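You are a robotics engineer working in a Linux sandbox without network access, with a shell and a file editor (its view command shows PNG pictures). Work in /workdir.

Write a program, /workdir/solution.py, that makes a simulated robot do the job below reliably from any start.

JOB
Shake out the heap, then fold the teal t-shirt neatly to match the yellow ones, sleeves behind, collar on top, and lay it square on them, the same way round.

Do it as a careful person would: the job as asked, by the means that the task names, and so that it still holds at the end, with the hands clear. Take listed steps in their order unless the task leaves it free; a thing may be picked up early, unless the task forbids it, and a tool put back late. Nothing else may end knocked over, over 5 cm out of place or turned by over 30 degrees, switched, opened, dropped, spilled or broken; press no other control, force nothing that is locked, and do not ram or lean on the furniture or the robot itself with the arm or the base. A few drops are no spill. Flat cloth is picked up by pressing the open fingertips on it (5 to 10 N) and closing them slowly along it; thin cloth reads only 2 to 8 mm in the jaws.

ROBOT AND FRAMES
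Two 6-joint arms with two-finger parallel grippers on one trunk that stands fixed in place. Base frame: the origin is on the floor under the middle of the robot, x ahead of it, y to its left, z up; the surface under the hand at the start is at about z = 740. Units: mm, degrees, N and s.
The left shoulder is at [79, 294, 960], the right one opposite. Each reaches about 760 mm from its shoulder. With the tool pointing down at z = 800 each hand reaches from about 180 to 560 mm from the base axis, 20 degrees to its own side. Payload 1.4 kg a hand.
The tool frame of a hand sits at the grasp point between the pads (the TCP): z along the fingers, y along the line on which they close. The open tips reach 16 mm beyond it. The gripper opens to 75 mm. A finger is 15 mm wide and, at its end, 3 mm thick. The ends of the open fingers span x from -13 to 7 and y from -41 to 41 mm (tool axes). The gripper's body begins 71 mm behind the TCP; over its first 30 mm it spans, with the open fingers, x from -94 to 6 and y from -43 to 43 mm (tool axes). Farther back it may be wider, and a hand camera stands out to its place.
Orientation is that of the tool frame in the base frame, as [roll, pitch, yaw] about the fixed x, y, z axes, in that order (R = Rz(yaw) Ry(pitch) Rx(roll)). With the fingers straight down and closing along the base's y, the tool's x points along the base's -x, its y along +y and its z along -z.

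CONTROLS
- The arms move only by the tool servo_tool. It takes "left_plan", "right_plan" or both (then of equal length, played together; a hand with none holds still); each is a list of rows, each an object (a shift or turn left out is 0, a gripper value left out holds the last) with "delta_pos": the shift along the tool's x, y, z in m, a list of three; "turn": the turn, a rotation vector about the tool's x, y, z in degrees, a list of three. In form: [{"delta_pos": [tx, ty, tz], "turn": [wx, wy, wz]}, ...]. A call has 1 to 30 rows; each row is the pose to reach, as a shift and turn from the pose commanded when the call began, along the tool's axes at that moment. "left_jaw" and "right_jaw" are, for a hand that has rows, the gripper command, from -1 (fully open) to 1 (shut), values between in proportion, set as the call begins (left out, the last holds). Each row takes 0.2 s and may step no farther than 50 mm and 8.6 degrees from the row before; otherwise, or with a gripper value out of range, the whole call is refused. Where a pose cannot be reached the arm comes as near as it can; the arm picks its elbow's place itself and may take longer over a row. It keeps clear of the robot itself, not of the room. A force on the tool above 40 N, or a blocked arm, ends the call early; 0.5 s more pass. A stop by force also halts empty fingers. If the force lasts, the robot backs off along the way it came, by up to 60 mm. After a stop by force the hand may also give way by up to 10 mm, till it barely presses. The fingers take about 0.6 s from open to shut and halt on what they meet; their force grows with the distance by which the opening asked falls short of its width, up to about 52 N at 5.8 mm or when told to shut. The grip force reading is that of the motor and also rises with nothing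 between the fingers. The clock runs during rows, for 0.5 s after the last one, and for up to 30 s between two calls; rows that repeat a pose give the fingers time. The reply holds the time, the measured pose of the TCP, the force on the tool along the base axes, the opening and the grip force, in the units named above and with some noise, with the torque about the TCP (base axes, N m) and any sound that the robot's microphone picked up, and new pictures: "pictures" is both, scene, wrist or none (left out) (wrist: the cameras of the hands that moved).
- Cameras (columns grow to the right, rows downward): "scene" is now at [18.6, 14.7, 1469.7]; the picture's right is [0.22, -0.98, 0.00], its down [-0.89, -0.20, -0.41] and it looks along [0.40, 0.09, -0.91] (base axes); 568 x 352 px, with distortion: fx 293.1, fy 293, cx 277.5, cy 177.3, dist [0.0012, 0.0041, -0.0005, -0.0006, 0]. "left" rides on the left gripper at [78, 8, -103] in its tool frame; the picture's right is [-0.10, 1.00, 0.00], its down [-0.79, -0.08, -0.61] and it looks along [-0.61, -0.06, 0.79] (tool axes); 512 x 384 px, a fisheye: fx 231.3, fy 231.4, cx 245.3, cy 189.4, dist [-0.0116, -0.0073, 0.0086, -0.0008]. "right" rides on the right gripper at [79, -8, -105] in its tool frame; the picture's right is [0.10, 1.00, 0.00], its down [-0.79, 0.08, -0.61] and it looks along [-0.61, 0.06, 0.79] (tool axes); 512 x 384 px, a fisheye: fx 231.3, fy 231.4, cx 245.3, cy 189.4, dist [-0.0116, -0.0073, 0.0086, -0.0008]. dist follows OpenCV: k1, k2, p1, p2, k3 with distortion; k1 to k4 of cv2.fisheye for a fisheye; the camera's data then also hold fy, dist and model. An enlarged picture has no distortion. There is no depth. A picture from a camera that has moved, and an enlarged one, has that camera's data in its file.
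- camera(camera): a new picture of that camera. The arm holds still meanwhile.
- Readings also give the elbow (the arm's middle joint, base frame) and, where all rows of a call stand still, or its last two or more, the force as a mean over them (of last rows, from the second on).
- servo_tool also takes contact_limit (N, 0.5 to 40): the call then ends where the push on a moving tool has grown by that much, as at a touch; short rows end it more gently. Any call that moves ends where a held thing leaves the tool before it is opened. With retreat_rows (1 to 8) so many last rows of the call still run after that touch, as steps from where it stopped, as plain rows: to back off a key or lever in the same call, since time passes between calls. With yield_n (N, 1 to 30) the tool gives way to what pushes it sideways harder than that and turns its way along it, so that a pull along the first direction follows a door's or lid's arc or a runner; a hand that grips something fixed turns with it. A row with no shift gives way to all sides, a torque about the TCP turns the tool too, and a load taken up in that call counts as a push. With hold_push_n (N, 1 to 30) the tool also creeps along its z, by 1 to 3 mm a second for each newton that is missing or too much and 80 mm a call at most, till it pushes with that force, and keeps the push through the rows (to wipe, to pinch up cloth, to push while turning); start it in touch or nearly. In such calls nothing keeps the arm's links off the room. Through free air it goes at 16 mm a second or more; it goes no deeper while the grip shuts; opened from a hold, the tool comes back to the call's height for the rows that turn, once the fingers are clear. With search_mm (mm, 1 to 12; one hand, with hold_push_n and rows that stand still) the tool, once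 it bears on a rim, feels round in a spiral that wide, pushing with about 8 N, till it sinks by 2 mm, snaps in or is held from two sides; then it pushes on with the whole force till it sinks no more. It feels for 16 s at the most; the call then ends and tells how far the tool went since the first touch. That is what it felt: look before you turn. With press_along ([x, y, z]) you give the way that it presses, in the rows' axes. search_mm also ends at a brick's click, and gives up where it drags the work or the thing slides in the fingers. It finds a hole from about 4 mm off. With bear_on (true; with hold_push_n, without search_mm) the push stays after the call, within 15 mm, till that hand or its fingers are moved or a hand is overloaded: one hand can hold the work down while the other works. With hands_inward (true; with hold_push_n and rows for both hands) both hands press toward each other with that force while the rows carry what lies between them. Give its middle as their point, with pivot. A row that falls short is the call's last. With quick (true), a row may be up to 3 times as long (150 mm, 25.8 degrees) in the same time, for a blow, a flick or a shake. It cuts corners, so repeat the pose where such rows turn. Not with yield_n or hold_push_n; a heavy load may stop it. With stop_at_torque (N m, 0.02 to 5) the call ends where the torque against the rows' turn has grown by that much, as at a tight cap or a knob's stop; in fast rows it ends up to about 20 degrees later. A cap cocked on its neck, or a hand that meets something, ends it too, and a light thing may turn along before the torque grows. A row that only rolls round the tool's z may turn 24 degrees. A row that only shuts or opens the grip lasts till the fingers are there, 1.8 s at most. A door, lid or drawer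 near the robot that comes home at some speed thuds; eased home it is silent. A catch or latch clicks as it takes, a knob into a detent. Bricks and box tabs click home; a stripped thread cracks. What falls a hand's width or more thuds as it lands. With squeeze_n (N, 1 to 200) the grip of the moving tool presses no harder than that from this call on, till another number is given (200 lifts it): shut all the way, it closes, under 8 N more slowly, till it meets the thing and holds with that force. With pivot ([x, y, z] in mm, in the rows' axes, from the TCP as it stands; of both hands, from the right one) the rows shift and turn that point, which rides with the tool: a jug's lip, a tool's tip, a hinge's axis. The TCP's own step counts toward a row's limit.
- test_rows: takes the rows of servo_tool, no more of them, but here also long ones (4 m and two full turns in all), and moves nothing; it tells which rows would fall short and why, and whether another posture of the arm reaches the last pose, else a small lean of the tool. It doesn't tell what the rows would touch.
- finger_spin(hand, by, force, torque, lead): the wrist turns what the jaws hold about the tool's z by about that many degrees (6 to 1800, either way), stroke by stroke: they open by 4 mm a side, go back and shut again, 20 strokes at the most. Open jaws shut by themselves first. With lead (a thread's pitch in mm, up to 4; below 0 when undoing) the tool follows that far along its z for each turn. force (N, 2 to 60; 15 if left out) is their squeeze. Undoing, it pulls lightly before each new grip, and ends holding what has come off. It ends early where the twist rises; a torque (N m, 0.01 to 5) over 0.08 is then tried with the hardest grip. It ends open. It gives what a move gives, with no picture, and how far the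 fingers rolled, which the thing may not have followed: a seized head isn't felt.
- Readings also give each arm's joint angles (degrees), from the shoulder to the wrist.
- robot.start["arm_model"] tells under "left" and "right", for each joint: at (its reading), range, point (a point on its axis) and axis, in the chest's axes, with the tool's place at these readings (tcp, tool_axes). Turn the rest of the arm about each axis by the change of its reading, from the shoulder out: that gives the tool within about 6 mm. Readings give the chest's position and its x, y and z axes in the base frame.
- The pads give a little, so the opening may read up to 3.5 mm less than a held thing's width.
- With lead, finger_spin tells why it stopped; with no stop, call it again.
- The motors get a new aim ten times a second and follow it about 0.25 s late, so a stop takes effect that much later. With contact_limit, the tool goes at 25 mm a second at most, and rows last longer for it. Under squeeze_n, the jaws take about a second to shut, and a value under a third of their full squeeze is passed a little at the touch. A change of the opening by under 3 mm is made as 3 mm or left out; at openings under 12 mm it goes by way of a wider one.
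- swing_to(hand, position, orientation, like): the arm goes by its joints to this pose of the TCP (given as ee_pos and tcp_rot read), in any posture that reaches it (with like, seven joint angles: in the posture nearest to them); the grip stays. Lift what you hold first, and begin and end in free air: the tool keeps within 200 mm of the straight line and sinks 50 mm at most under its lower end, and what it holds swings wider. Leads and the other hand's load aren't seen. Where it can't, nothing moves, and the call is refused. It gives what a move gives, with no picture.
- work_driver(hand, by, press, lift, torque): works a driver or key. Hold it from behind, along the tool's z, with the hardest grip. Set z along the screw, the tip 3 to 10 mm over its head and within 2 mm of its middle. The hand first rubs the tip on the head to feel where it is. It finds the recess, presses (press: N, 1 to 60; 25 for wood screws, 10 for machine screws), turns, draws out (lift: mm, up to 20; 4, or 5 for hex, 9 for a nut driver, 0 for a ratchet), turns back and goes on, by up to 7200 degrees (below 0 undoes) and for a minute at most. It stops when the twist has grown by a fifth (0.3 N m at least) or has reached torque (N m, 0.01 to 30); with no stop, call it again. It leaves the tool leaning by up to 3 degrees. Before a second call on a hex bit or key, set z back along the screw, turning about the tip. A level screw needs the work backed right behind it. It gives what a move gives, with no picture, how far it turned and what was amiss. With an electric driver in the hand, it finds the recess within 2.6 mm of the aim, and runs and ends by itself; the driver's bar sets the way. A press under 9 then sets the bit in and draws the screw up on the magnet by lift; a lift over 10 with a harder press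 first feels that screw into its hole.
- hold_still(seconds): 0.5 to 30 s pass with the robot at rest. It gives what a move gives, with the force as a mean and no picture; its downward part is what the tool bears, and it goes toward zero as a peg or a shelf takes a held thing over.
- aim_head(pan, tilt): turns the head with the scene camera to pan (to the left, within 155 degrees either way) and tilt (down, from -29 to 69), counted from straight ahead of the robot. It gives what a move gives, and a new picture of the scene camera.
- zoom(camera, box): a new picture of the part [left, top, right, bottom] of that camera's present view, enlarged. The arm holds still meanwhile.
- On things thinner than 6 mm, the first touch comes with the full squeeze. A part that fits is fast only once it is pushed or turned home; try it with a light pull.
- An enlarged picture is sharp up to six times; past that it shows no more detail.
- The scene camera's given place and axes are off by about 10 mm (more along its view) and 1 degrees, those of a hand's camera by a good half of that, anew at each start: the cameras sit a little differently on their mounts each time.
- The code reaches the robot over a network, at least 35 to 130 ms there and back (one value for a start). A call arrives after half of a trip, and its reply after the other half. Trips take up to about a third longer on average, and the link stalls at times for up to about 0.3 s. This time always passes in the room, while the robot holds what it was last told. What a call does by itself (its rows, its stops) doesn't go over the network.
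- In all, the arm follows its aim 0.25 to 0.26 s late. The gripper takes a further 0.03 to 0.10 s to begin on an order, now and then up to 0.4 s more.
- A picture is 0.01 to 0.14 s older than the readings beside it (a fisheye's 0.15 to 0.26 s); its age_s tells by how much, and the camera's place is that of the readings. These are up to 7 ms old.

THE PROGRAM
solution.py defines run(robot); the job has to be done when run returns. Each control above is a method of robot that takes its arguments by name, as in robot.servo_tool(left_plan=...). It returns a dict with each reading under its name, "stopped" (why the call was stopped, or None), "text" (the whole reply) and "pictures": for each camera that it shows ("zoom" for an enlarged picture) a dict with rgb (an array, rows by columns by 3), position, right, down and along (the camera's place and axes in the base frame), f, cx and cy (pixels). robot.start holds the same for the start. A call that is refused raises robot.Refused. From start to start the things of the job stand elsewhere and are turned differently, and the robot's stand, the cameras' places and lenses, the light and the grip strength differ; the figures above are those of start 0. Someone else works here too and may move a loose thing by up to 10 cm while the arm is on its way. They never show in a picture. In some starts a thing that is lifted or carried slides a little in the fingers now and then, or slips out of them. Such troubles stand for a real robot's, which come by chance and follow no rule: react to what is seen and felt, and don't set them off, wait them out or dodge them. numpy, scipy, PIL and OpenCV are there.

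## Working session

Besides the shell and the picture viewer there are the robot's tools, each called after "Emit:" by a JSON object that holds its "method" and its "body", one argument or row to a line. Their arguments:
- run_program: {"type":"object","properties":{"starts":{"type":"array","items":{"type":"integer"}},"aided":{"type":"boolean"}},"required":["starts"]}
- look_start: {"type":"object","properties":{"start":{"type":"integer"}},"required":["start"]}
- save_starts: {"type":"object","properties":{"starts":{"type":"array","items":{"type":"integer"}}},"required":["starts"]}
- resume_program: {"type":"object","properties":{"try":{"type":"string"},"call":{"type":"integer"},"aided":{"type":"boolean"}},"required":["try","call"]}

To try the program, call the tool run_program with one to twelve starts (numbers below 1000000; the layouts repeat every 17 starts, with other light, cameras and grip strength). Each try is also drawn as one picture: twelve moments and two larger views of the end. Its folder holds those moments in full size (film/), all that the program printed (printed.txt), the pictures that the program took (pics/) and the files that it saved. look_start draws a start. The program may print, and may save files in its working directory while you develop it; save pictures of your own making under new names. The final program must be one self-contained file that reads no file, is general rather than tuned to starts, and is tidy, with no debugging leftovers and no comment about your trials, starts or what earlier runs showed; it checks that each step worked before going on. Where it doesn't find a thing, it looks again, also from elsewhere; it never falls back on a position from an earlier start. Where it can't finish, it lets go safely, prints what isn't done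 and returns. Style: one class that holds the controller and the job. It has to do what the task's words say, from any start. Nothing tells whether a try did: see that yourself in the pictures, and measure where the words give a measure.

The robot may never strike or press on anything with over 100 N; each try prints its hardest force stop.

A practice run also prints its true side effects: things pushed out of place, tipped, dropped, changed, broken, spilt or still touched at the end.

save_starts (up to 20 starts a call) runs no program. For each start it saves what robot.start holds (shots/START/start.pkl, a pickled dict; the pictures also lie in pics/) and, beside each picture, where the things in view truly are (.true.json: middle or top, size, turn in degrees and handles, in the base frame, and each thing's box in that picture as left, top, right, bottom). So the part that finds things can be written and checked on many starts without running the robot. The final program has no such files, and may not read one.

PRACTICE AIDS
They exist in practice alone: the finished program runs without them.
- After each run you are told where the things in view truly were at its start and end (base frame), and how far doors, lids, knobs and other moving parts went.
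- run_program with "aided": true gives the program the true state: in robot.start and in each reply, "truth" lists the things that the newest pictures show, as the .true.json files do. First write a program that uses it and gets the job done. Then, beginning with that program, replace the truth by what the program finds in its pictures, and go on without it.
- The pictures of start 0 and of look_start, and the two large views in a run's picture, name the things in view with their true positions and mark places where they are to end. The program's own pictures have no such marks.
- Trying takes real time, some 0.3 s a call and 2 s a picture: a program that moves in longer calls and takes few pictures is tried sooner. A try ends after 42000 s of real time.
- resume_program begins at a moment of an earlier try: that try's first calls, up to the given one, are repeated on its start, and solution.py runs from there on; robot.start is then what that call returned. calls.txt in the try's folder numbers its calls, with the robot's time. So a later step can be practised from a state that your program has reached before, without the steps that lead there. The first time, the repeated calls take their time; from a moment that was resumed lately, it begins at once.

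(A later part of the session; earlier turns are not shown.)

```bash
cd /workdir/f; cat d_cloth.py
```

```text
    # ------------------------------------------------------------------ handling cloth

    def take_aim(self, hand, goal, seen):
        """From just above a goal: that goal as the arm will read it, with the fingertips level.

        seen is the hand's error as its camera shows it, or None; the joints' offsets are learnt from it.
        """
        (tip, rot), model = goal, jacobian(hand, *self.measured(hand))
        if seen is None:
            seen = model @ self.offsets[hand]
        else:
            trust = 1 / np.array([3, 3, 3, 0.7, 0.7, 0.7])
            rows = np.vstack([model * trust[:, None], np.diag(1 / JOINT_PLAY)])
            self.offsets[hand] = np.linalg.lstsq(rows, np.r_[seen * trust, np.zeros(6)], rcond=None)[0]
        slope = Rotation.from_rotvec(seen[3:], degrees=True).apply(self.measured(hand)[1][:, 1])[2]
        turn = np.cross(rot[:, 1], UP) * np.clip(rot[2, 1] - slope, -0.07, 0.07)
        level = Rotation.from_rotvec(turn).as_matrix() @ rot
        return tip - seen[:3], level if posture(hand, tip, level[None])[0][0] > 1 else rot

    def pinch(self, aims, opening):
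        """Press the open fingertips on the cloth and close them along it; a hand that misses tries again."""
        for attempt in range(3):
            for rise in (10.0, 2.0):
                routes = {hand: [(tip + rise * UP + (self.command[hand][0] - self.measured(hand)[0]) * [1, 1, 0], rot)]
                          for hand, (tip, rot) in aims.items()}
                self.move(routes, step=25, opening=opening)
            for hand, (tip, rot) in aims.items():
                shift, turn = self.give(hand, 9 + 3 * attempt)
                lag = np.clip(self.measured(hand)[0][2] - tip[2] - 2, 0, 20)
                routes[hand] = [(self.command[hand][0] - lag * UP + shift, turn @ rot)]
            self.move(routes, step=10)
            self.holding.update(aims)
            self.jaws(aims, 0)
            self.move({hand: [(tip + 2 * UP, rot)] for hand, (tip, rot) in aims.items()}, step=25)
            aims = {hand: aim for hand, aim in aims.items() if not self.holds(hand)}
            if not aims:
                return
            opening += 8
            self.move({hand: [(tip + 25 * UP, rot)] for hand, (tip, rot) in aims.items()}, opening=opening)
        raise RuntimeError("the fingers closed on nothing")

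    def pick_up(self, poses, opening, folded=False):
        """Follow a plan's approach and pinch the cloth where it ends; returns the rest of the plan.

        The rounded rim of folded cloth doesn't tell where the hands are.
        """
        self.lifts += 1
        self.move({hand: route[:3] for hand, route in poses.items()}, opening=opening, rest=2, pictures="both")
        self.head = mounted(self.reply["pictures"]["scene"], self.mounts["scene"])
        if area_of(largest(teal(sample(self.head, at(MAP, CLOTH))) & self.bare)) > 2500:
            raise RuntimeError("the t-shirt was moved while the hands were on their way")
        self.pinch({hand: self.take_aim(hand, route[3], None if folded else self.locate(hand))
                    for hand, route in poses.items()}, opening)
        self.stack = None
        return part(poses, 4, None)

    def check_hold(self):
        if not all(self.holds(hand) for hand in self.holding):
            raise RuntimeError("the cloth slipped out of the fingers")

    def carry(self, poses):
        self.move({hand: self.as_read(hand, route) for hand, route in poses.items()}, step=30)
        self.check_hold()

    def shake(self, stroke):
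        held, drops = {hand: self.command[hand] for hand in self.holding}, (stroke, 0) * 3 + (0,)
        self.play({hand: [(tip - drop * UP, rot) for drop in drops] for hand, (tip, rot) in held.items()}, quick=True)
        self.check_hold()

    def put_down(self, poses):
        """Lead the cloth along a plan, let go of it and follow the plan's retreat."""
        self.carry(part(poses, 0, -3))
        self.jaws(poses, 35)
        self.holding.clear()
        self.let_go_at = np.mean([self.command[hand][0][:2] for hand in poses], axis=0)
        self.move({hand: self.as_read(hand, route[-3:-2]) + route[-2:] for hand, route in poses.items()})
        self.park()

    @staticmethod
    def lay_path(end, course, top):
        """The places and heights through which a grip lays cloth of about this length out behind itself."""
        shares = ((1, 1.03), (0.9, 0.88), (0.62, 0.62), (0.35, 0.37), (0.12, 0.14))
        return [(end - back * top * unit(course), up * top) for back, up in shares] + [(end, 9.0)]

    # ------------------------------------------------------------------ shaking out

    def misplaced(self, points):
        """How far points of the cloth would lie off the table, under the base plate or on the pile."""
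        depth, side = np.moveaxis(points @ self.table_axes, -1, 0)
        on_pile = (PILE_HALF + 15 - np.abs(to_own(self.pile, points))).min(-1)
        off = [self.table_near + 20 - depth, depth - self.table_far + 20, self.table_right + 35 - side]
        return np.max([*off, 195 - points[..., 0], points[..., 1] - self.home[1] - 150, on_pile], axis=0).clip(0)

    def choose_lay(self, offsets, drape, straight):
        """Where hanging cloth is best laid out: the place where the grips' middle ends, and the course to it.

        drape is the cloth's outline as it hangs (across, down), and offsets are the grips' places across.
        """
        top = drape[:, 1].max() + 12
        ends = MAP[80:390:12, 140:640:16].reshape(-1, 2)
        options = []
        for course in straight + np.arange(-50, 51, 10.0):
            points = ends[:, None] + (drape[:, ::-1] * [-1, 1]) @ axes_of(course).T
            cost = 6 * self.misplaced(points).mean(1) + 0.1 * length_of(points.mean(1) - [410, 20])
            for hand, offset in offsets.items():
                for height in (0, top):
                    tips = ends + axes_of(course) @ [-height, offset]
                    reach = np.interp(height, [250, 420, 540, 570], [640, 570, 440, 380])
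                    beyond = [length_of(tips - SHOULDER[hand][:2]) - reach, 215 - tips[:, 0],
                              tips @ self.table_axes[:, 0] - self.table_far + 45]
                    cost += 3 * np.max(beyond, axis=0).clip(0) + (height == 0) * self.misplaced(tips)
            options.append((cost.min() + ((course - straight) / 10) ** 2, ends[cost.argmin()], course))
        return min(options, key=lambda option: option[0])[1:]

    def spread(self, drape, sense=1):
        """Lay the hanging cloth out on the free part of the table.

        One hand goes to its other side; two go away from the robot (sense 1) or toward it (-1).
        """
        tips = {hand: self.command[hand][0] + self.error(hand, *self.command[hand]) for hand in sorted(self.holding)}
        middle, first, both = np.mean(list(tips.values()), axis=0), min(tips), len(tips) > 1
        half, straight = length_of(tips[first] - middle), 90 * (1 - sense if both else -SIDE[first])
        end, course = self.choose_lay({hand: sense * SIDE[hand] * half for hand in tips}, drape * [sense, 1], straight)
        turn = (course - straight) * both
        path = [(place, turn, height) for place, height in self.lay_path(end, course, drape[:, 1].max() + 12)]
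        path.insert(0, ((middle[:2] + path[0][0]) / 2, turn / 2, path[0][2]))
        self.lay_loosely(path, half)

    def lay_loosely(self, path, half_span):
        tracks = {hand: self.loose_track(path, SIDE[hand] * half_span) for hand in sorted(self.holding)}
        self.put_down(self.plan({hand: self.retreat(hand, track) for hand, track in tracks.items()})[0])

    @staticmethod
    def loose_track(path, offset):
        """A grip's track, so far to the left of a path of (middle, turn, height), with its orientation left free."""
        return [way(at(middle + offset * unit(turn + 90), height), turn + 90, tilt_play=35, roll_play=35)
                for middle, turn, height in path]

    def plan_lift(self, grips, drape, span=0.0):
        """Plan to pinch the cloth at these places and to let it hang in front of the robot, the grips so far apart."""
        first, top = np.mean(list(grips.values()), axis=0), drape[:, 1].max() + 12
        across = grips["left"] - grips["right"] if span else np.zeros(2)
        turn = wrap(heading(across) - 90) if span else 0
        hanging = np.array([400.0, 90.0 * np.mean([SIDE[hand] for hand in grips])])
        path = [(first + (hanging - first) * s, turn * (1 - s), height)
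                for s, height in ((0, 90), (0.2, 0.5 * top), (0.6, 0.8 * top), (1, top))]
        tracks = {}
        for hand, grip in grips.items():
            level = PILE_HEIGHT * (np.abs(to_own(self.pile, grip)) < PILE_HALF + 10).all()
            tracks[hand] = self.approach(hand, [way(at(grip, level), turn + 90, 40 if span else None, roll_play=1),
                                                *self.loose_track(path[:2], SIDE[hand] * length_of(across) / 2),
                                                *self.loose_track(path[2:], SIDE[hand] * span / 2)])
        return self.plan(tracks)

    def lift_and_shake(self, poses):
        self.carry(self.pick_up(poses, 32))
        self.shake(80)

    def let_go(self):
        """Open the jaws and take the hands aside; cloth that is held in the air is first laid out by one hand."""
        aloft = [hand for hand in sorted(self.holding) if self.holds(hand) and self.command[hand][0][2] > TABLE + 70]
        others, self.holding = [hand for hand in HANDS if hand not in aloft[:1]], set(aloft[:1])
        self.jaws(others, 45)
        self.park(hands=others)
        if aloft:
            self.spread(CONE)

    def print_faces_robot(self):
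        """Whether the head sees the print on the t-shirt that hangs between the hands."""
        left, right = (self.command[hand][0] for hand in HANDS)
        self.face((left + right)[:2] * 0.75)
        sheet = np.linspace(left, right, 150) - np.arange(0, left[2] - TABLE, 2.0)[:, None, None] * UP
        rgb = sample(self.enlarge(sheet.reshape(-1, 3)), sheet)
        cloth = ndimage.binary_closing(teal(rgb), iterations=14)
        return largest(yellow(rgb) & cloth).sum() > 100

    @staticmethod
    def corners_of(cells):
        """Places to pinch just inside the cloth's two ends, and at its corner that lies farthest from their line."""
        points = MAP[cells & (MAP[..., 0] > 195)]
        hull = cv2.convexHull(points.astype(np.float32))[:, 0]
        spans = length_of(hull[:, None] - hull)
        first, second = hull[list(np.unravel_index(spans.argmax(), spans.shape))]
        third = hull[np.abs((hull - first) @ unit(heading(second - first) + 90)).argmax()]
        return [points[length_of(points - tip) < 36].mean(0) for tip in (first, second, third)]

    def draw_out(self, corners):
        """Hang the cloth from a corner other than the last, and lay it out at length; a sleeve or the hem trails."""
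        options = []
        for corner in corners:
            for hand in HANDS:
                poses, cost = self.plan_lift({hand: corner}, CONE)
                options.append((cost + 60 * (length_of(corner - self.let_go_at) < 90) + 40 * (hand == "right"), poses))
        self.lift_and_shake(min(options, key=lambda option: option[0])[1])
        self.spread(CONE)

    def stretch_out(self, ends):
        """Hang the cloth taut from both ends, which leaves it with a single fold."""
        grips = dict(zip(HANDS, sorted(ends, key=lambda end: -end[1])))
        span = min(length_of(ends[0] - ends[1]) + 80, 490)
        drape = along_outline(np.array([[-span / 2 - 20, 0], [span / 2 + 20, 0], [140, 320], [-140, 320]]), 80)
        self.lift_and_shake(self.plan_lift(grips, drape, span)[0])
        self.spread(drape, -1)

    def corner_gap(self, pose, grip):
        """How far the cloth's visible outline is from the pattern's near a point of the pattern."""
        outline = along_outline(PATTERN, 10)
        near = to_base(pose, outline[length_of(outline - grip) < 65])
        gaps = np.minimum(np.abs(read_map(self.rim_distance, near)), 35)
        return (gaps * (1 - read_map(self.hidden.astype(float), near))).mean()

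    def on_cloth(self, places):
        """The nearest places at which both fingertips come down on the cloth."""
        inner = MAP[(self.rim_distance < -16) & (MAP[..., 0] > 205)]
        return np.array([inner[length_of(inner - place).argmin()] for place in places])

    def change_hands(self, drape, span):
        """Turn the hanging shirt about: lay its held edge down end on, and take each corner with the other hand."""
        top, end = drape[:, 1].max() + 12, np.array([420.0, -35.0])
        path = [(end + [0, 70], -45, top), *((end + [0, 160], -90, share * top) for share in (0.9, 0.73, 0.55))]
        self.lay_loosely(path + [(place, -90, height) for place, height in self.lay_path(end, -90, 160)], span / 2)
        self.see_cloth()
        grips = self.on_cloth(end + np.outer([-span / 2, span / 2], unit(0)))
        self.lift_and_shake(self.plan_lift(dict(zip(HANDS, grips)), drape, span)[0])

    def open_out(self, pose, face_up):
        """Hang the shirt from its shoulders or its hem and lay it face up, collar ahead; False if neither lies free."""
        options = []
        for corner, sense in ((SHOULDER_GRIP, 1), (HEM_GRIP, -1)):
            pair = corner * [[1, 1], [1, -1]]
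            places = self.on_cloth(to_base(pose, pair))
            gap = max(*(self.corner_gap(pose, point) for point in pair), *length_of(places - to_base(pose, pair)) / 1.5)
            drape = (along_outline(PATTERN, 60) - corner * [1, 0])[:, ::-1] * [1, -sense]
            span = length_of(places[0] - places[1]) + 10
            for swapped, (left, right) in enumerate((places, places[::-1])):
                if gap < (22 if face_up else 16) and left[1] > right[1] - 60:
                    poses, cost = self.plan_lift({"left": left, "right": right}, drape, span)
                    if cost < 200:
                        options.append((cost + 8 * gap + 200 * swapped * face_up, poses, drape, span, sense))
        if options:
            _, poses, drape, span, sense = min(options, key=lambda option: option[0])
            self.lift_and_shake(poses)
            if self.print_faces_robot() != (sense == 1):
                self.change_hands(drape, span)
            self.spread(drape, sense)
        return bool(options)

    def lies_open(self, pose):
        limits = ((HEM_GRIP, 14), (WAIST_GRIP - [50, 0], 9))
        return all(self.corner_gap(pose, grip * [1, side]) < limit for grip, limit in limits for side in (1, -1))

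    def shake_out(self):
        """Shake the shirt out till it lies open and face up within reach; returns the plan for halving it."""
        openings, stretched = 0, False
        while self.lifts < MOST_LIFTS:
            rgb, cells, rim = self.see_cloth()
            share = area_of(cells) / AREA
            if share > (0.46 if stretched else 0.66):
                found = self.find_print(rgb, cells)
                pose = self.fit_shirt(rim, *(found or [self.match_outline()]))[0]
                if found and share > 0.82 and self.lies_open(pose):
                    poses, cost = self.plan_halving(pose)
                    if cost < 160:
                        return poses
                if openings < 4 and self.open_out(pose, bool(found)):
                    openings, stretched = openings + 1, False
                    continue
            *ends, side_corner = self.corners_of(cells)
            corners = [side_corner] if stretched else ends
            openings, stretched = 0, not stretched and length_of(ends[0] - ends[1]) > 350
            (self.stretch_out if stretched else self.draw_out)(corners)
            self.return_pile()
        raise RuntimeError("the t-shirt would not lie open")
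```

```bash
cd /workdir/f; cat e_pile.py g_job.py
```

```text
    # ------------------------------------------------------------------ the pile

    @staticmethod
    def fit_pile(rgb, cells, hidden):
        """The middle of the top yellow shirt and the heading of its collar, and the share of its outline that fits."""
        rim, seen = rim_of(cells, hidden), MAP[cells][::40]
        arcs = [96, 0] - np.arange(48, 78, 2.0)[:, None, None] * unit(np.linspace(-55, 55, 23))

        def misfit(pose, scale):
            beyond = np.maximum(outside(PILE, to_own(pose, seen)) - 10, 0)
            return np.r_[np.arctan(outside(PILE, to_own(pose, rim)) / scale), beyond / 20]

        def collar(pose):
            shade = np.median(read_map(np.log(rgb[..., 0] + 5.0), arcs @ axes_of(pose[2]).T + pose[:2]), axis=1)
            return ((shade[:-6] + shade[6:]) / 2 - shade[3:-3]).max()

        fits = []
        for angle in range(-180, 180, 45):
            pose = np.r_[seen.mean(0) + 10 * unit(angle), angle]
            for scale in (15.0, 4.0):
                fit = least_squares(misfit, pose, args=(scale,), max_nfev=15)
                pose = fit.x
            fits.append((fit.cost / (len(rim) + 1) - 3 * collar(pose), pose[0], pose[1], wrap(pose[2])))
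        pose = np.array(min(fits)[1:])
        return pose, (np.abs(outside(PILE, to_own(pose, rim))) < 6).sum() * 3 * CELL / 700

    def see_pile(self, spot):
        """Find the bare pile, which is expected near a spot."""
        for _ in range(2):
            spot = MAP[self.search("yellow pile", self.pile_cells, PILE_HEIGHT - 4, spot)].mean(0)
            self.park(spot)
            self.face(spot)
            rgb, hidden = self.top_view(spot - 190, spot + 190, PILE_HEIGHT - 4)
            cells = self.pile_cells(rgb)
            pile, share = self.fit_pile(rgb, cells, hidden | teal(rgb)) if cells.any() else (None, 0)
            if share > 0.4:
                self.pile = pile
                return
        raise RuntimeError("the yellow pile was not seen clearly")

    def see_stack(self, expected):
        """Find the pile by the outline of the t-shirt that lies on it."""
        self.park(expected[:2])
        rim = self.see_cloth(STACK_HEIGHT, expected[:2])[2]

        def misfit(pile, scale):
            gaps = outside(self.stack, to_own(pile, rim))
            return np.r_[np.arctan(gaps / scale), np.maximum(gaps - 10, 0) / 15, (pile - expected) / [25, 25, 10]]

        self.pile = expected
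        for scale in (20.0, 5.0):
            self.pile = least_squares(misfit, self.pile, args=(scale,)).x

    def pile_strayed(self):
        """Whether the head's last picture shows yellow cloth well off the pile's known place."""
        seen = MAP[self.pile_cells(sample(self.head, at(MAP, PILE_HEIGHT - 15)))]
        return area_of(outside(PILE, to_own(self.pile, seen)) > 35) > 1500

    def slide_pile(self, goal):
        """Slide the bare pile with the left hand's open fingertips pressed lightly on its middle."""
        change = np.r_[goal[:2] - self.pile[:2], 1.15 * wrap(goal[2] - self.pile[2])]
        change[:2] += 22 * unit(heading(change)) + [9, 0]  # the soft arm trails its command
        stages = np.linspace(self.pile, self.pile + change, 2 + int(length_of(change[:2]) / 70))
        track = [way(at(pile[:2] - 5 * unit(pile[2]), PILE_HEIGHT + 1), pile[2], None, 0, 15, 1) for pile in stages]
        poses = self.plan_visit({"left": track})[0]["left"]
        self.move({"left": poses[:3]}, opening=75, pictures="scene")
        self.head = mounted(self.reply["pictures"]["scene"], self.mounts["scene"])
        if self.pile_strayed():
            raise RuntimeError("the pile was moved while the hand was on its way")
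        self.move({"left": poses[3:4]}, step=12)
        shift, turn = self.give("left", 7)
        shift -= np.clip(self.measured("left")[0][2] - poses[3][0][2], 0, 10) * UP
        pressed = [(tip + shift, turn @ rot) for tip, rot in poses[3:-3]]
        self.move({"left": pressed[:1]}, step=6)
        self.move({"left": pressed[1:]}, step=22)
        tip = self.measured("left")[0]
        self.move({"left": [(tip + 5 * UP, poses[-4][1]), (tip + 60 * UP, poses[-3][1])]})
        self.park(goal[:2])
        self.see_pile(goal[:2])

    def undone(self, pile):
        return amiss(pile, self.home) + 3 * cramped(pile)

    def pushes_home(self, pile):
        """For each bend, the pushes from the right, the near and the far side that get the pile nearest home."""
        side, bend = (grid.ravel() for grid in np.meshgrid([90, 0, 180], np.linspace(-1, 1, 31) * MOST_BEND))
        way_home = self.home[:2] + cramped(self.home) * unit(self.home[2]) - pile[..., :2]
        wished = wrap(heading(way_home) - pile[..., 2] - side - bend * length_of(way_home) / 2)
        slant = np.clip(wished, -MOST_SLANT, MOST_SLANT)
        length = np.maximum(length_of(way_home) * np.cos(np.radians(wished - slant)), 8)
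        return np.stack(np.broadcast_arrays(side, slant, length, length * bend), -1)

    def effort(self, pile, push):
        """The risk in a push, weighed as mm left undone."""
        side, slant, length, turn = np.moveaxis(push, -1, 0)
        start, end = pile[..., :2] - 155 * unit(pile[..., 2] + side), pushed(pile, push)
        awkward = np.max([length_of(start - SHOULDER["left"][:2]) - 485, 240 - start[..., 0], 2 * cramped(end),
                          (start[..., 1] - 330) * (side == 0),
                          end[..., :2] @ self.table_axes[:, 0] + 160 - self.table_far], axis=0)
        return 3 + 3 * (side != 90) + 0.02 * length + 0.3 * turn**2 / length + (slant / 5) ** 2 + awkward / 2

    def best_push(self, pile):
        """The first of the one or two pushes that leave the least undone, and how much that is with their effort."""
        grid = np.meshgrid([90, 0, 180], 0, np.arange(20, 400, 15), np.linspace(-1, 1, 13) * MOST_BEND)
        first = np.vstack([np.stack([*grid[:3], grid[2] * grid[3]], -1).reshape(-1, 4), self.pushes_home(pile)])
        between = pushed(pile, first)[:, None]
        second = self.pushes_home(between)
        after_one, after_two = (np.hypot(self.undone(end), 10) for end in (between, pushed(between, second)))
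        cost = np.minimum(after_one, after_two + self.effort(between, second)).min(1) + self.effort(pile, first)
        return first[cost.argmin()], cost.min()

    def plan_push(self, push):
        """Plan a push with both fingertips of the left hand low on the pile's side, or a short one with shut jaws."""
        side, slant, length, turn = push
        depth, plans = PILE_HALF[int(side == 90)] + 10, []
        offset = np.clip(-depth * np.tan(np.radians(slant)) - 8000 * np.radians(turn) / length, -50, 50)
        stages = [(0, 32, 10), (0, 6, 10), *((share, 0, 10) for share in np.linspace(0, 1, 2 + int(length / 35))[1:])]
        for facing, tilt, roll, opening in ((180, -15, 0, 75), (0, 45, 0, 75), (-90, 0, 40, 0))[:2 + (length < 135)]:
            track = []
            for share, back, height in (*stages, (1, 30, 22)):
                pile = pushed(self.pile, push * [1, 1, share * (1 + 8 / length * (not opening)), share])
                tip = at(pile[:2] + axes_of(pile[2] + side) @ [-depth - back, offset], height + 4 * (tilt > 0))
                yaw = pile[2] + side + facing
                track.append(way(tip, yaw, 3, tilt, 8, 4, 360) if opening else way(tip, yaw, 15, 0, 20, 6, roll=roll))
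            poses, cost = self.plan_visit({"left": track})
            plans.append((cost + 40 * (not opening), poses["left"], opening))
        return min(plans, key=lambda plan: plan[0])

    def push_pile(self, push):
        """Push the pile by its side, below the t-shirt that lies on it; a long push ends early, for a new look."""
        if push[2] > 200:
            push = push * [1, 1, 0.6, 0.6]
        cost, poses, opening = self.plan_push(push)
        if cost > 250:
            raise RuntimeError("the left hand cannot get at the pile's side")
        self.move({"left": self.as_read("left", poses[:3])}, opening=opening)
        for pose in poses[3:-3]:
            self.glide(pose)
        self.move({"left": poses[-3:-2]})
        self.see_stack(pushed(self.pile, push))

    def fetch_pile(self, shirt):
        """Slide the pile next to the halved shirt, where both hands reach it."""
        untouched = self.pile is self.home
        self.see_pile(self.pile[:2])
        if untouched:
            self.home = self.pile
        stage = np.array([445, shirt[1] + 390, 7])
        for _ in range(3):
            if length_of(self.pile[:2] - stage[:2]) > 28 or abs(self.pile[2] - stage[2]) > 8:
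                self.slide_pile(stage)
        self.park()

    def return_pile(self):
        for near in (22, 22, 22, 25, 28, 32, 36, 40):
            if self.undone(self.pile) < near or self.stack is None and amiss(self.pile, self.home) < near:
                break
            if self.stack is None:
                self.see_pile(self.pile[:2])
                self.slide_pile(self.home)
                continue
            push, left = self.best_push(self.pile)
            if left > self.undone(self.pile):
                break
            self.push_pile(push)
        self.park()

    # ------------------------------------------------------------------ folding

    def plan_halving(self, pose):
        """Plan to lift the open shirt along its waist and to lay it down with the lower half underneath."""
        edge = (self.table_right + 120 - 375 * self.table_axes[0, 1]) / self.table_axes[1, 1]
        goal = np.array([375, max(-130, edge - 90), 55, 0, 0])
        first, end = to_base(pose, WAIST_GRIP * [1, 0]), to_base(goal, WAIST_GRIP * [1, 0])
        lay, turn = self.lay_path(end, goal[2] + 180, 250), wrap(pose[2] - goal[2])
        path = [(first, turn, height) for height in (70, 170, 280)]
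        path += [(first + (lay[0][0] - first) * s, turn * (1 - s), 260) for s in (1 / 3, 2 / 3)]
        path += [(place, 0, height) for place, height in lay]
        tracks = {}
        for hand in HANDS:
            tracks[hand] = [way(at(to_base(pose, WAIST_GRIP * [1, SIDE[hand]]), 0), pose[2] + 90, 6, roll_play=1)]
            for place, turn, height in path:
                across = goal[2] + turn + 90
                tip = at(place + SIDE[hand] * (WAIST_GRIP[1] + 3) * unit(across), height)
                tracks[hand].append(way(tip, across, 12, roll_play=40 if height > 20 else 12))
        return self.plan_visit(tracks)

    def halve(self, poses):
        poses = self.pick_up(poses, 30)
        self.carry(part(poses, 0, 3))
        self.shake(40)
        self.put_down(part(poses, 3, None))

    def see_halved(self):
        """The shirt's pose and its crease, if it lies halved with its chest on top; else None."""
        rgb, cells, rim = self.see_cloth(2 * CLOTH)
        found = self.find_print(rgb, cells)
        if found is None or not 0.43 < area_of(cells) / AREA < 0.62:
            return None
        pose, gaps, crease = self.fit_shirt(rim, *found, halved=True)
        return (pose, crease) if np.abs(crease - MIDDLE[0]).max() < 18 and gaps.max() < 40 else None

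    def plan_laying(self, pose, crease):
        """Plan to lift the halved shirt along its left crease and to lay it to and fro on the pile."""
        ends = {"right": crease[1] + 20, "left": FAR_GRIP}
        middle, pile = np.mean(list(ends.values())), self.pile
        first, ahead = to_base(pose, (middle, SIDE_CREASE)), middle - (crease.mean() + SHOULDER_LINE) / 2
        lay = []
        for across, height, share in TO_AND_FRO:
            corner = pile[:2] + axes_of(pile[2]) @ [ahead + LEAD * share, -PILE_HALF[1]]
            place = corner + (across + PILE_HALF[1]) * unit(pile[2] + 90 + TWIST * share)
            lay.append((place, pile[2] + TWIST * share + LAST_TWIST * (1 - share), PILE_HEIGHT + height))
        start, turn = lay[0][0], wrap(lay[0][1] - pose[2])
        path = [(first, pose[2], height) for height in (70, 180, 320)]
        path += [(first + (start - first) * s, pose[2] + turn * s, 380) for s in (1 / 3, 2 / 3)]
        tracks = {}
        for hand, first_tilt, tilt, play in (("right", 35, 28, 8), ("left", -12, -5, 12)):
            tracks[hand] = [way(at(to_base(pose, (ends[hand], SIDE_CREASE)), 1), pose[2], 8, first_tilt, 3, 1)]
            for place, angle, height in path + lay:
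                tip = at(place + (ends[hand] - middle + STRETCH * SIDE[hand]) * unit(angle), height)
                tracks[hand].append(way(tip, angle, 12, tilt, play, 40 if height > PILE_HEIGHT + 30 else 20))
        return self.plan_visit(tracks)

    def lay_on_pile(self, pose, crease):
        """Lay the halved shirt on the pile so that both of its sides end underneath."""
        poses, cost = self.plan_laying(pose, crease)
        if cost > 250:
            raise RuntimeError("the hands cannot both reach the pile")
        poses = self.pick_up(poses, 60, folded=True)
        for start, stop in ((0, 6), (6, 9)):
            self.carry(part(poses, start, stop))
            self.reply = self.robot.hold_still(seconds=1.5)  # the cloth comes to rest before each stroke
        self.put_down(part(poses, 9, None))

    def inspect(self):
        """Note what is amiss with the t-shirt on the pile."""
        rgb, cells, rim = self.see_cloth(STACK_HEIGHT, self.pile[:2])
        outline = to_own(self.pile, rim)
        if (np.abs(outline) > PILE_HALF + 45).any():
            self.stack, self.faults = None, ["the t-shirt does not lie folded on the pile"]
            return
        least, low, high, most = np.percentile(outline, [0, 10, 90, 100], axis=0)
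        found = self.find_print(rgb, cells)
        collar, skew = (to_own(self.pile, to_base(found[0], (SHOULDER_LINE, 0)))[1],
                        wrap(found[0][2] - self.pile[2])) if found else (0, 0)
        moon = area_of(yellow(rgb) & ndimage.binary_erosion(cells, iterations=3))
        allowed = [22, 15]  # lengthwise, the collar's tips and the slanting view add to what sticks out
        checks = {
            "the t-shirt is off the pile's edges": np.abs([-least, -low, high, most] - PILE_HALF).max() > 25,
            "the t-shirt is not the pile's size": np.abs(high - low - 2 * PILE_HALF).max() > 25,
            "a part of the t-shirt sticks out": (np.maximum(low - least, most - high) > allowed).any(),
            "the t-shirt's chest is not smooth": not found or moon < 0.82 * MOON_AREA,
            "the collar is not square in the middle": abs(collar) > 22 or abs(skew) > 10,
            "the pile has shifted under the t-shirt": self.pile_strayed(),
        }
        self.stack, self.faults = outline[::2], [fault for fault, seen in checks.items() if seen]

    # ------------------------------------------------------------------ the job

    def get_ready(self):
        self.jaws(HANDS, 75)
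        for hand in HANDS:
            self.calibrate_hand(hand)
        self.park()
        self.calibrate_head()
        self.find_table()
        self.see_pile(np.array([400.0, 400.0]))
        self.home = self.pile
        self.park()

    def fold_and_lay(self):
        """One go at the job, from however the t-shirt lies."""
        halved = self.see_halved()
        if halved is None:
            self.halve(self.shake_out())
            halved = self.see_halved()
        if halved is not None:
            self.fetch_pile(halved[0])
            halved = self.see_halved()
        if halved is None:
            raise RuntimeError("the t-shirt does not lie evenly halved")
        self.lay_on_pile(*halved)

    def attempt(self, step, tries=1):
        """Whether a step works within so many tries; after each that fails the hands let go safely."""
        for _ in range(tries):
            try:
                step()
                return True
            except (RuntimeError, self.robot.Refused) as trouble:
                print("Trouble:", trouble)
            for _ in range(3):
                with suppress(RuntimeError, self.robot.Refused):
                    self.let_go()
                    break
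        return False

    def job(self):
        if self.attempt(self.get_ready, 2):
            for _ in range(MOST_GOES):
                self.attempt(self.fold_and_lay)
                self.attempt(self.inspect, 2)
                if not self.faults or self.lifts + LIFTS_TO_REFOLD * (self.stack is not None) >= MOST_LIFTS:
                    break
                print("Not yet right:", "; ".join(self.faults))
            if not self.attempt(self.return_pile, 3) or amiss(self.pile, self.home) > 45:
                self.faults.append("the pile is not back in its place")
        print("Not done: " + "; ".join(self.faults) if self.faults else "The t-shirt lies folded on the pile.")


def run(robot):
    ShirtFolder(robot).job()
```

```bash
cd /workdir/f; cat tail.py x22.py off.py ed.py; cat ../dev/x_ids.py | head -30
```

```text
# ======================================================================= development only
import time, traceback
T0 = time.time()
np.set_printoptions(suppress=True, precision=1, linewidth=200, legacy='1.25')


def note(*a):
    with open('log.txt', 'a') as f:
        print(*a, file=f)


def ang(R):
    a = Rotation.from_matrix(R @ np.diag([-1, 1, -1.])).as_euler('ZYX', degrees=True)
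    return '%d/%d/%d' % (round(a[0]), round(-a[1]), round(a[2]))


class Dev(ShirtFolder):
    count, tag, shaking = 0, 'look', True

    def save(self, tag, im):
        self.count += 1
        cv2.imwrite('top%02d_%s.jpg' % (self.count, tag), im)

    def log(self, tag, hands=()):
        o = '%s t=%.1f real=%.0f' % (tag, self.reply['time'], time.time() - T0)
        for h in hands:
            p, R = self.measured(h)
            o += ' | %s p=%s d=%s F=%s w=%.1f' % (h[0], np.round(p).astype(int), np.round(p - self.command[h][0]).astype(int),
                np.round(self.reply[h + '_ft_force']).astype(int), self.reply[h + '_width'])
        note(o)

    def things(self, word):
        return [t for t in self.reply.get('truth', []) if word in t['name']]

    def snap(self, tag, rgb, pose=None, marks=()):
        im = np.ascontiguousarray(rgb[..., ::-1])
        px = lambda p: np.round(((np.asarray(p) - MAP[0, 0]) / CELL)[..., ::-1] * 8).astype(np.int32)
        if pose is not None:
            cv2.polylines(im, [px(to_base(pose, PATTERN))], True, (0, 0, 255), 1, cv2.LINE_AA, 3)
        for m in marks:
            cv2.circle(im, tuple(int(v) for v in px(m[:2])), 40, (0, 255, 255), 2, cv2.LINE_AA, 3)
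        self.save(tag, np.ascontiguousarray(im[::-1, ::-1][50:450, 170:770]))

    def peek(self, tag):
        self.save(tag, self.robot.camera(camera='scene')['pictures']['scene']['rgb'][..., ::-1])

    def play(self, paths, opening=None, **options):
        try:
            super().play(paths, opening, **options)
        finally:
            if self.reply['stopped'] or 'out of reach' in self.reply['text']:
                note('SHORT', self.reply['stopped'], [l for l in self.reply['text'].splitlines() if 'reach' in l])
                self.log('   at', paths)

    def plan(self, tracks):
        poses, cost = super().plan(tracks)
        if len(next(iter(tracks.values()))) > 4:
            note('  plan', round(cost), ' | '.join(h[0] + ' ' + ' '.join(ang(r) for p, r in poses[h][3:]) for h in poses))
        return poses, cost

    def see_cloth(self, height=2.0, spot=AHEAD):
        rgb, cells, rim = super().see_cloth(height, spot)
        self.seen, self.fitted = rgb, None
        self.looks = getattr(self, 'looks', 0) + 1
        cv2.imwrite('raw%02d_%d.png' % (self.looks, height), rgb[..., ::-1])
        note('SEE', self.looks, 'share %.2f' % (area_of(cells) / AREA), 't=%.0f real=%.0f' % (self.reply['time'], time.time() - T0),
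             [(t['lies_open'], t['top_z'], np.int32(t['own_corners'])[:, :2].tolist()) for t in self.things('teal')])
        return rgb, cells, rim

    def fit_shirt(self, rim, pose, marks=None, halved=False):
        out = ShirtFolder.fit_shirt(rim, pose, marks, halved)
        self.fitted = out[0]
        note('  FIT', out[0], 'print' if marks else 'outline', 'gaps', np.abs(out[1]).mean().round(1), out[1].max().round(), out[2],
             [round(self.corner_gap(out[0], g * [1, s])) for g in (HEM_GRIP, WAIST_GRIP - [50, 0], SHOULDER_GRIP) for s in (1, -1)])
        return out

    def take_aim(self, hand, goal, seen):
        out = super().take_aim(hand, goal, seen)
        note('  aim', hand[0], seen, 'q', self.offsets[hand], 'shift', goal[0] - out[0])
        return out

    def pick_up(self, poses, opening, folded=False):
        tag = traceback.extract_stack()[-2].name
        tag = traceback.extract_stack()[-3].name if tag == 'lift_and_shake' else tag
        note('OP', tag, {h: p[3][0] for h, p in poses.items()}, {h: ang(p[3][1]) for h, p in poses.items()})
        self.snap(tag, self.seen, self.fitted, [p[3][0] for p in poses.values()])
        out = super().pick_up(poses, opening, folded)
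        self.log('  held', poses)
        return out

    def carry(self, poses):
        super().carry(poses)
        self.log('  carried', poses)

    def shake(self, stroke):
        if stroke > 60 or self.shaking:
            super().shake(stroke)

    def choose_lay(self, *a):
        out = super().choose_lay(*a)
        note('  lay', out)
        return out

    def print_faces_robot(self):
        out = super().print_faces_robot()
        note('  PRINT faces robot', out)
        self.save('hang%d' % out, self.head['rgb'][..., ::-1])
        return out

    def see_pile(self, spot):
        super().see_pile(spot)
        note('PILE', self.pile, [(t['centre'][:2], t['yaw'] + 90) for t in self.things('yellow')])

    def slide_pile(self, goal):
        note('SLIDE to', goal)
        super().slide_pile(goal)

    def glide(self, goal):
        super().glide(goal)
        p, R = with_joints_turned('left', self.measured('left'), self.offsets['left'])
        note('   glide', np.round(p).astype(int), 'miss', (p - goal[0]).round(), Rotation.from_matrix(R @ goal[1].T).as_rotvec(degrees=True), 'F', np.round(self.reply['left_ft_force']))

    def plan_push(self, push):
        out = super().plan_push(push)
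        note('  push', np.round(push), 'cost', round(out[0]), 'opening', out[2], ang(out[1][5][1]))
        return out

    def see_stack(self, expected):
        super().see_stack(expected)
        note('STACK', self.pile, 'expected', expected, 'home', self.home, [(t['centre'][:2], t['yaw'] + 90) for t in self.things('yellow')])
        self.from_head('home')

    def pile_picture(self, view, height):
        a, b = np.meshgrid(np.arange(165, -165, -0.8), np.arange(150, -150, -0.8), indexing='ij')
        return np.ascontiguousarray(sample(view, at(np.dstack([a, b]) @ axes_of(self.pile[2]).T + self.pile[:2], height))[..., ::-1])

    def from_head(self, tag):
        pile = self.pile
        im = self.pile_picture(self.enlarge(at(pile[:2] + 220 * unit(np.arange(0, 360, 30)), 55)), 55)
        cv2.rectangle(im, (int(55.5 / .8), int(50.5 / .8)), (int(244.5 / .8), int(279.5 / .8)), (0, 0, 255), 1)
        self.save(tag, im)
        slabs = sorted(self.things('yellow'), key=lambda t: -t['centre'][2])
        if slabs:
            pile = np.r_[slabs[0]['centre'][:2], slabs[0]['yaw'] + 90]
        rel = lambda p: np.r_[to_own(pile, p[:2]), p[2] - 782].round().astype(int)
        for t in self.things('teal'):
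            note(tag.upper(), 'centre', rel(t['centre']), 'top', t['top_z'] - 782, 'neck', rel(t['neck']), 'corners', *[rel(c)[:2] for c in t['own_corners']], 'open', t['lies_open'])

    def inspect(self):
        super().inspect()
        if self.stack is not None:
            note('JUDGE', self.faults, 'edges', np.percentile(self.stack, [10, 90], axis=0).T.round().tolist(), 'extremes', np.percentile(self.stack, [0, 100], axis=0).T.round().tolist(), 'pile', self.pile)
            self.from_head('laid')
            if not REDO:
                print('faults', self.faults)
                self.faults = []
        else:
            note('JUDGE', self.faults)

    def let_go(self):
        note('LETGO')
        self.peek('trouble')
        super().let_go()

    def crumple(self, uv, spot, drift=(0, 0)):
        """Make a heap of the flat shirt."""
        rgb, cells, rim = self.see_cloth()
        pose = self.fit_shirt(rim, *self.find_print(rgb, cells))[0]
        grip = to_base(pose, uv)
        hand = 'left' if grip[1] > -50 else 'right'
        spot = np.array(spot, float)
        path = [(grip, 0, 100), ((grip + spot) / 2, 0, 300), (spot, 0, 400), (spot + drift, 0, 250), (spot - drift, 0, 150), (spot, 0, 70)]
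        track = [way(at(grip, 0), 90, roll_play=1), *self.loose_track(path, 0)]
        self.put_down(self.pick_up(self.plan_visit({hand: track})[0], 32))
        self.let_go_at = np.zeros(2)
        self.lifts = 0


REDO = False


def run(robot):
    global MOST_LIFTS, MOST_GOES, REDO, LIFTS_TO_REFOLD
    MOST_LIFTS, MOST_GOES, REDO, LIFTS_TO_REFOLD = 9, 4, True, 5
    Dev(robot).job()
import pickle,glob
exec(open('/workdir/solution.py').read())
note=lambda *a:print(*a)
ROOMS={0:(5.5,708,-266),1:(6,690,-216),2:(-14,686,-202),3:(-13,664,-192),5:(-4,680,-184),7:(4,720,-176),9:(-6,732,-298),10:(-12.5,698,-184),12:(14.5,722,-288),13:(10,686,-278),15:(-4.5,722,-244),16:(-11.5,696,-246)}
HOMES={0:(441,492,33),1:(306,492,18),2:(455,437,-13),3:(530,452,2),4:(389,464,8),5:(433,500,-20),6:(439,417,-8),7:(379,601,6),8:(420,485,15),9:(499,355,-22),10:(529,467,-30),11:(408,465,-15),12:(307,538,46),13:(245,500,20),14:(429,460,35),15:(525,418,1),16:(566,278,9)}
def fake(s=0,cls=None):
    class Rb: start=pickle.load(open(f'/workdir/shots/0/start.pkl','rb'))
    c=(cls or ShirtFolder)(Rb())
    c.command={h:(c.resting_place(h),orient(0,15)) for h in HANDS}
    angle,far,right=ROOMS.get(s,(0,700,-200))
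    c.table_axes=axes_of(angle); c.table_far=far; c.table_near=far-520; c.table_right=right
    c.pile=c.home=np.array(HOMES[s],float)
    return c
def sub(fn, a, b):
    s=open(fn).read(); assert s.count(a)==1,(fn,a,s.count(a)); open(fn,'w').write(s.replace(a,b))

IDS={3: [354.1, 171.3, 307.8, -123.0], 84: [253.1, 101.4, 349.7, -179.2], 5002: [284.7, 171.9, 266.8, -37.2], 33: [297.3, 150.0, 309.5, -116.4], 8: [294.8, 157.0, 321.7, -77.4], 500000: [345.0, 287.1, 269.8, -16.0], 5: [367.3, 239.9, 269.2, -31.3], 17: [296.8, 261.4, 266.9, -39.1], 1000: [328.2, 217.6, 307.2, -125.9], 9: [319.7, 85.7, 250.2, -101.3], 2: [308.0, 122.5, 304.6, -132.5], 11: [298.2, 151.0, 264.1, -71.7], 13: [359.3, 278.0, 268.7, -17.1], 6: [307.5, 122.0, 307.5, -130.8], 14: [302.7, 138.2, 258.2, -84.8], 19: [254.3, 95.8, 304.2, -133.4], 77777: [292.4, 165.6, 302.6, -134.8], 67: [306.5, 128.1, 340.8, -195.9], 118: [308.0, 121.0, 310.1, -116.1], 1001: [290.9, 164.4, 314.2, -107.1], 7: [297.8, 258.5, 270.2, -15.7], 0: [335.6, 207.5, 268.9, -44.5], 20003: [283.8, 177.1, 311.5, -117.3], 10: [339.6, 200.3, 309.6, -122.5], 18: [337.7, 282.8, 267.8, -40.8], 15: [358.7, 235.8, 256.1, -82.3], 4242: [304.3, 131.3, 293.8, -156.3], 12: [306.7, 246.5, 268.0, 4.9], 16: [260.3, 86.0, 291.5, -158.8], 50: [260.1, 73.9, 306.9, -123.5], 999999: [280.5, 180.6, 314.4, -103.7], 4: [334.4, 255.3, 265.1, -47.4], 31337: [306.1, 132.5, 350.3, -177.5], 101: [312.5, 121.9, 300.5, -141.4], 135: [313.2, 106.5, 347.1, -184.3], 123456: [306.0, 132.9, 308.2, -120.6], 1: [302.7, 254.9, 268.2, -19.9]}
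def start_id(robot):
    q=np.r_[robot.start["left_ee_pos"][:2],robot.start["right_ee_pos"][:2]]
    return min(IDS,key=lambda s:np.abs(q-IDS[s]).sum())
```

```bash
cd /workdir/f; cat o13.py; echo ------; cat o16.py; ls ../runs | tail -30; grep -h -A3 -B3 "SHORT" ../runs/022_start2056/log.txt | cut -c1-400 | head -60
```

```text
exec(open('off.py').read())
def gap(l,lo,r,ro):
    lo=orient(*lo) if len(np.shape(lo))==1 else lo; ro=orient(*ro) if len(np.shape(ro))==1 else ro
    a=posture('left',np.array(l,float),lo[None])[1][0]; b=posture('right',np.array(r,float),ro[None])[1][0]
    d=length_of(a[:,None]-b)-RADII[:,None]-RADII
    i,j=np.unravel_index(d.argmin(),d.shape)
    print(round(d.min()),i,j,a[i].round(),b[j].round(),np.round(l),ang(lo),np.round(r),ang(ro))
    return a,b
c=fake(16)
c.command={'left':(np.array([400,145,1140.]),orient(80,-25,-30)),'right':(np.array([400,-145,1140.]),orient(70,30,-30))}
c.holding=set(HANDS)
def pd(poses):
    for (l,lo),(r,ro) in zip(poses['left'],poses['right']): gap(l,lo,r,ro)
    raise KeyError
c.put_down=pd
drape=np.array([[0,429.]])
try: c.change_hands(drape,290)
except KeyError: pass
gap((565,126,1017),(50,0,-20),(273,132,1017),(30,22,10))
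gap((555,126,963),(30,15,-20),(276,135,949),(0,15,20))
gap((525,169,1041),(40,5,-20),(257,178,1060),(50,30,0))
------
exec(open('off.py').read())
import time
for s in HOMES:
    c=fake(s); c.pile=np.array([450.,258,7]); out=[]
    t=time.time()
    for k in range(7):
        if c.undone(c.pile)<22: break
        push,left=c.best_push(c.pile)
        if left>c.undone(c.pile): break
        if push[2]>200: push=push*[1,1,.6,.6]
        cost,poses,op=c.plan_push(push)
        out.append('%s c%d/%d %s'%(push.round().astype(int),cost,op,ang(poses[5][1]))); c.pile=pushed(c.pile,push)
    print(s,HOMES[s],'cr',cramped(c.home).round(),*out,c.pile.round(),round(time.time()-t))
021_start1021
021_start1022
021_start1025
021_start1027
021_start1029
021_start1032
021_start1034
021_start1035
021_start1036
021_start1053
021_start11
021_start33
022_start2040
022_start2042
022_start2043
022_start2044
022_start2047
022_start2049
022_start2050
022_start2052
022_start2053
022_start2054
022_start2056
022_start2073
023_start1027
023_start2040
023_start2047
023_start2050
023_start2053
023_start2054
  carried t=108.4 real=1294 | l p=[ 403  145 1169] d=[  5  -1 -10] F=[ 0 -1 -5] w=3.2 | r p=[ 399 -129 1180] d=[-2  7 -7] F=[4 2 5] w=2.2
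  PRINT faces robot True
  plan 28 l 50/0/-30 50/0/-20 50/0/-20 50/0/-20 50/0/-20 60/0/-20 70/0/-20 70/-5/-20 70/0/-10 70/5/-10 | r 30/20/10 30/15/10 30/10/10 30/5/0 30/5/0 30/5/0 30/5/0 30/5/0 30/10/0 30/10/0
SHORT None ['left hand out of reach, approached as far as the arm can: row 19 (row 19: the arm would meet the other arm; short by 23.0 mm and 3.0 degrees)', 'right hand out of reach, approached as far as the arm can: row 19 (row 19: the arm would meet the other arm; short by 17.0 mm and 2.0 degrees)']
   at t=118.3 real=1411 | l p=[ 565  126 1017] d=[0 0 0] F=[1 0 2] w=3.2 | r p=[ 273  132 1017] d=[0 0 0] F=[0 1 2] w=2.2
LETGO
  lay (array([ 328., -270.]), -100.0)
--
  carried t=202.3 real=2211 | l p=[ 398  141 1142] d=[2 1 0] F=[-6  0 -7] w=4.0 | r p=[ 404 -118 1146] d=[ 4  9 -1] F=[3 2 3] w=2.3
  PRINT faces robot False
  plan 22 l 30/15/-20 30/10/-20 30/10/-20 30/10/-20 30/10/-20 30/15/-20 30/15/-20 30/20/-20 30/20/-10 30/20/-10 | r 0/15/20 0/10/10 0/5/10 0/0/0 0/0/0 0/0/0 0/0/0 0/5/0 0/10/0 0/10/0
SHORT None ['left hand out of reach, approached as far as the arm can: row 20 (row 20: the arm would meet the other arm; short by 19.0 mm and 2.0 degrees)']
   at t=212.3 real=2357 | l p=[555 126 963] d=[0 0 0] F=[-10   3  -5] w=3.8 | r p=[276 135 949] d=[0 0 0] F=[-4 -9 -3] w=2.3
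LETGO
  lay (array([ 328., -270.]), -100.0)
--
  carried t=297.5 real=3204 | l p=[ 400  145 1176] d=[ 3 -1 -2] F=[ 1 -2  0] w=3.2 | r p=[ 406 -131 1176] d=[ 4  6 -9] F=[ 1  1 -4] w=2.3
  PRINT faces robot True
  plan 28 l 50/0/-30 50/0/-20 50/0/-20 50/0/-20 50/0/-20 60/0/-20 70/0/-20 70/-5/-20 70/0/-10 70/5/-10 | r 30/20/10 30/15/10 30/10/10 30/5/0 30/0/0 30/0/0 30/0/0 30/5/0 30/10/0 30/10/0
SHORT None ['left hand out of reach, approached as far as the arm can: row 19 (row 19: the arm would meet the other arm; short by 29.0 mm and 3.0 degrees)']
   at t=307.0 real=3287 | l p=[ 564  121 1023] d=[0 0 0] F=[0 1 2] w=3.2 | r p=[273 131 996] d=[0 0 0] F=[-1 -1  1] w=2.3
LETGO
  lay (array([ 328., -270.]), -100.0)
```

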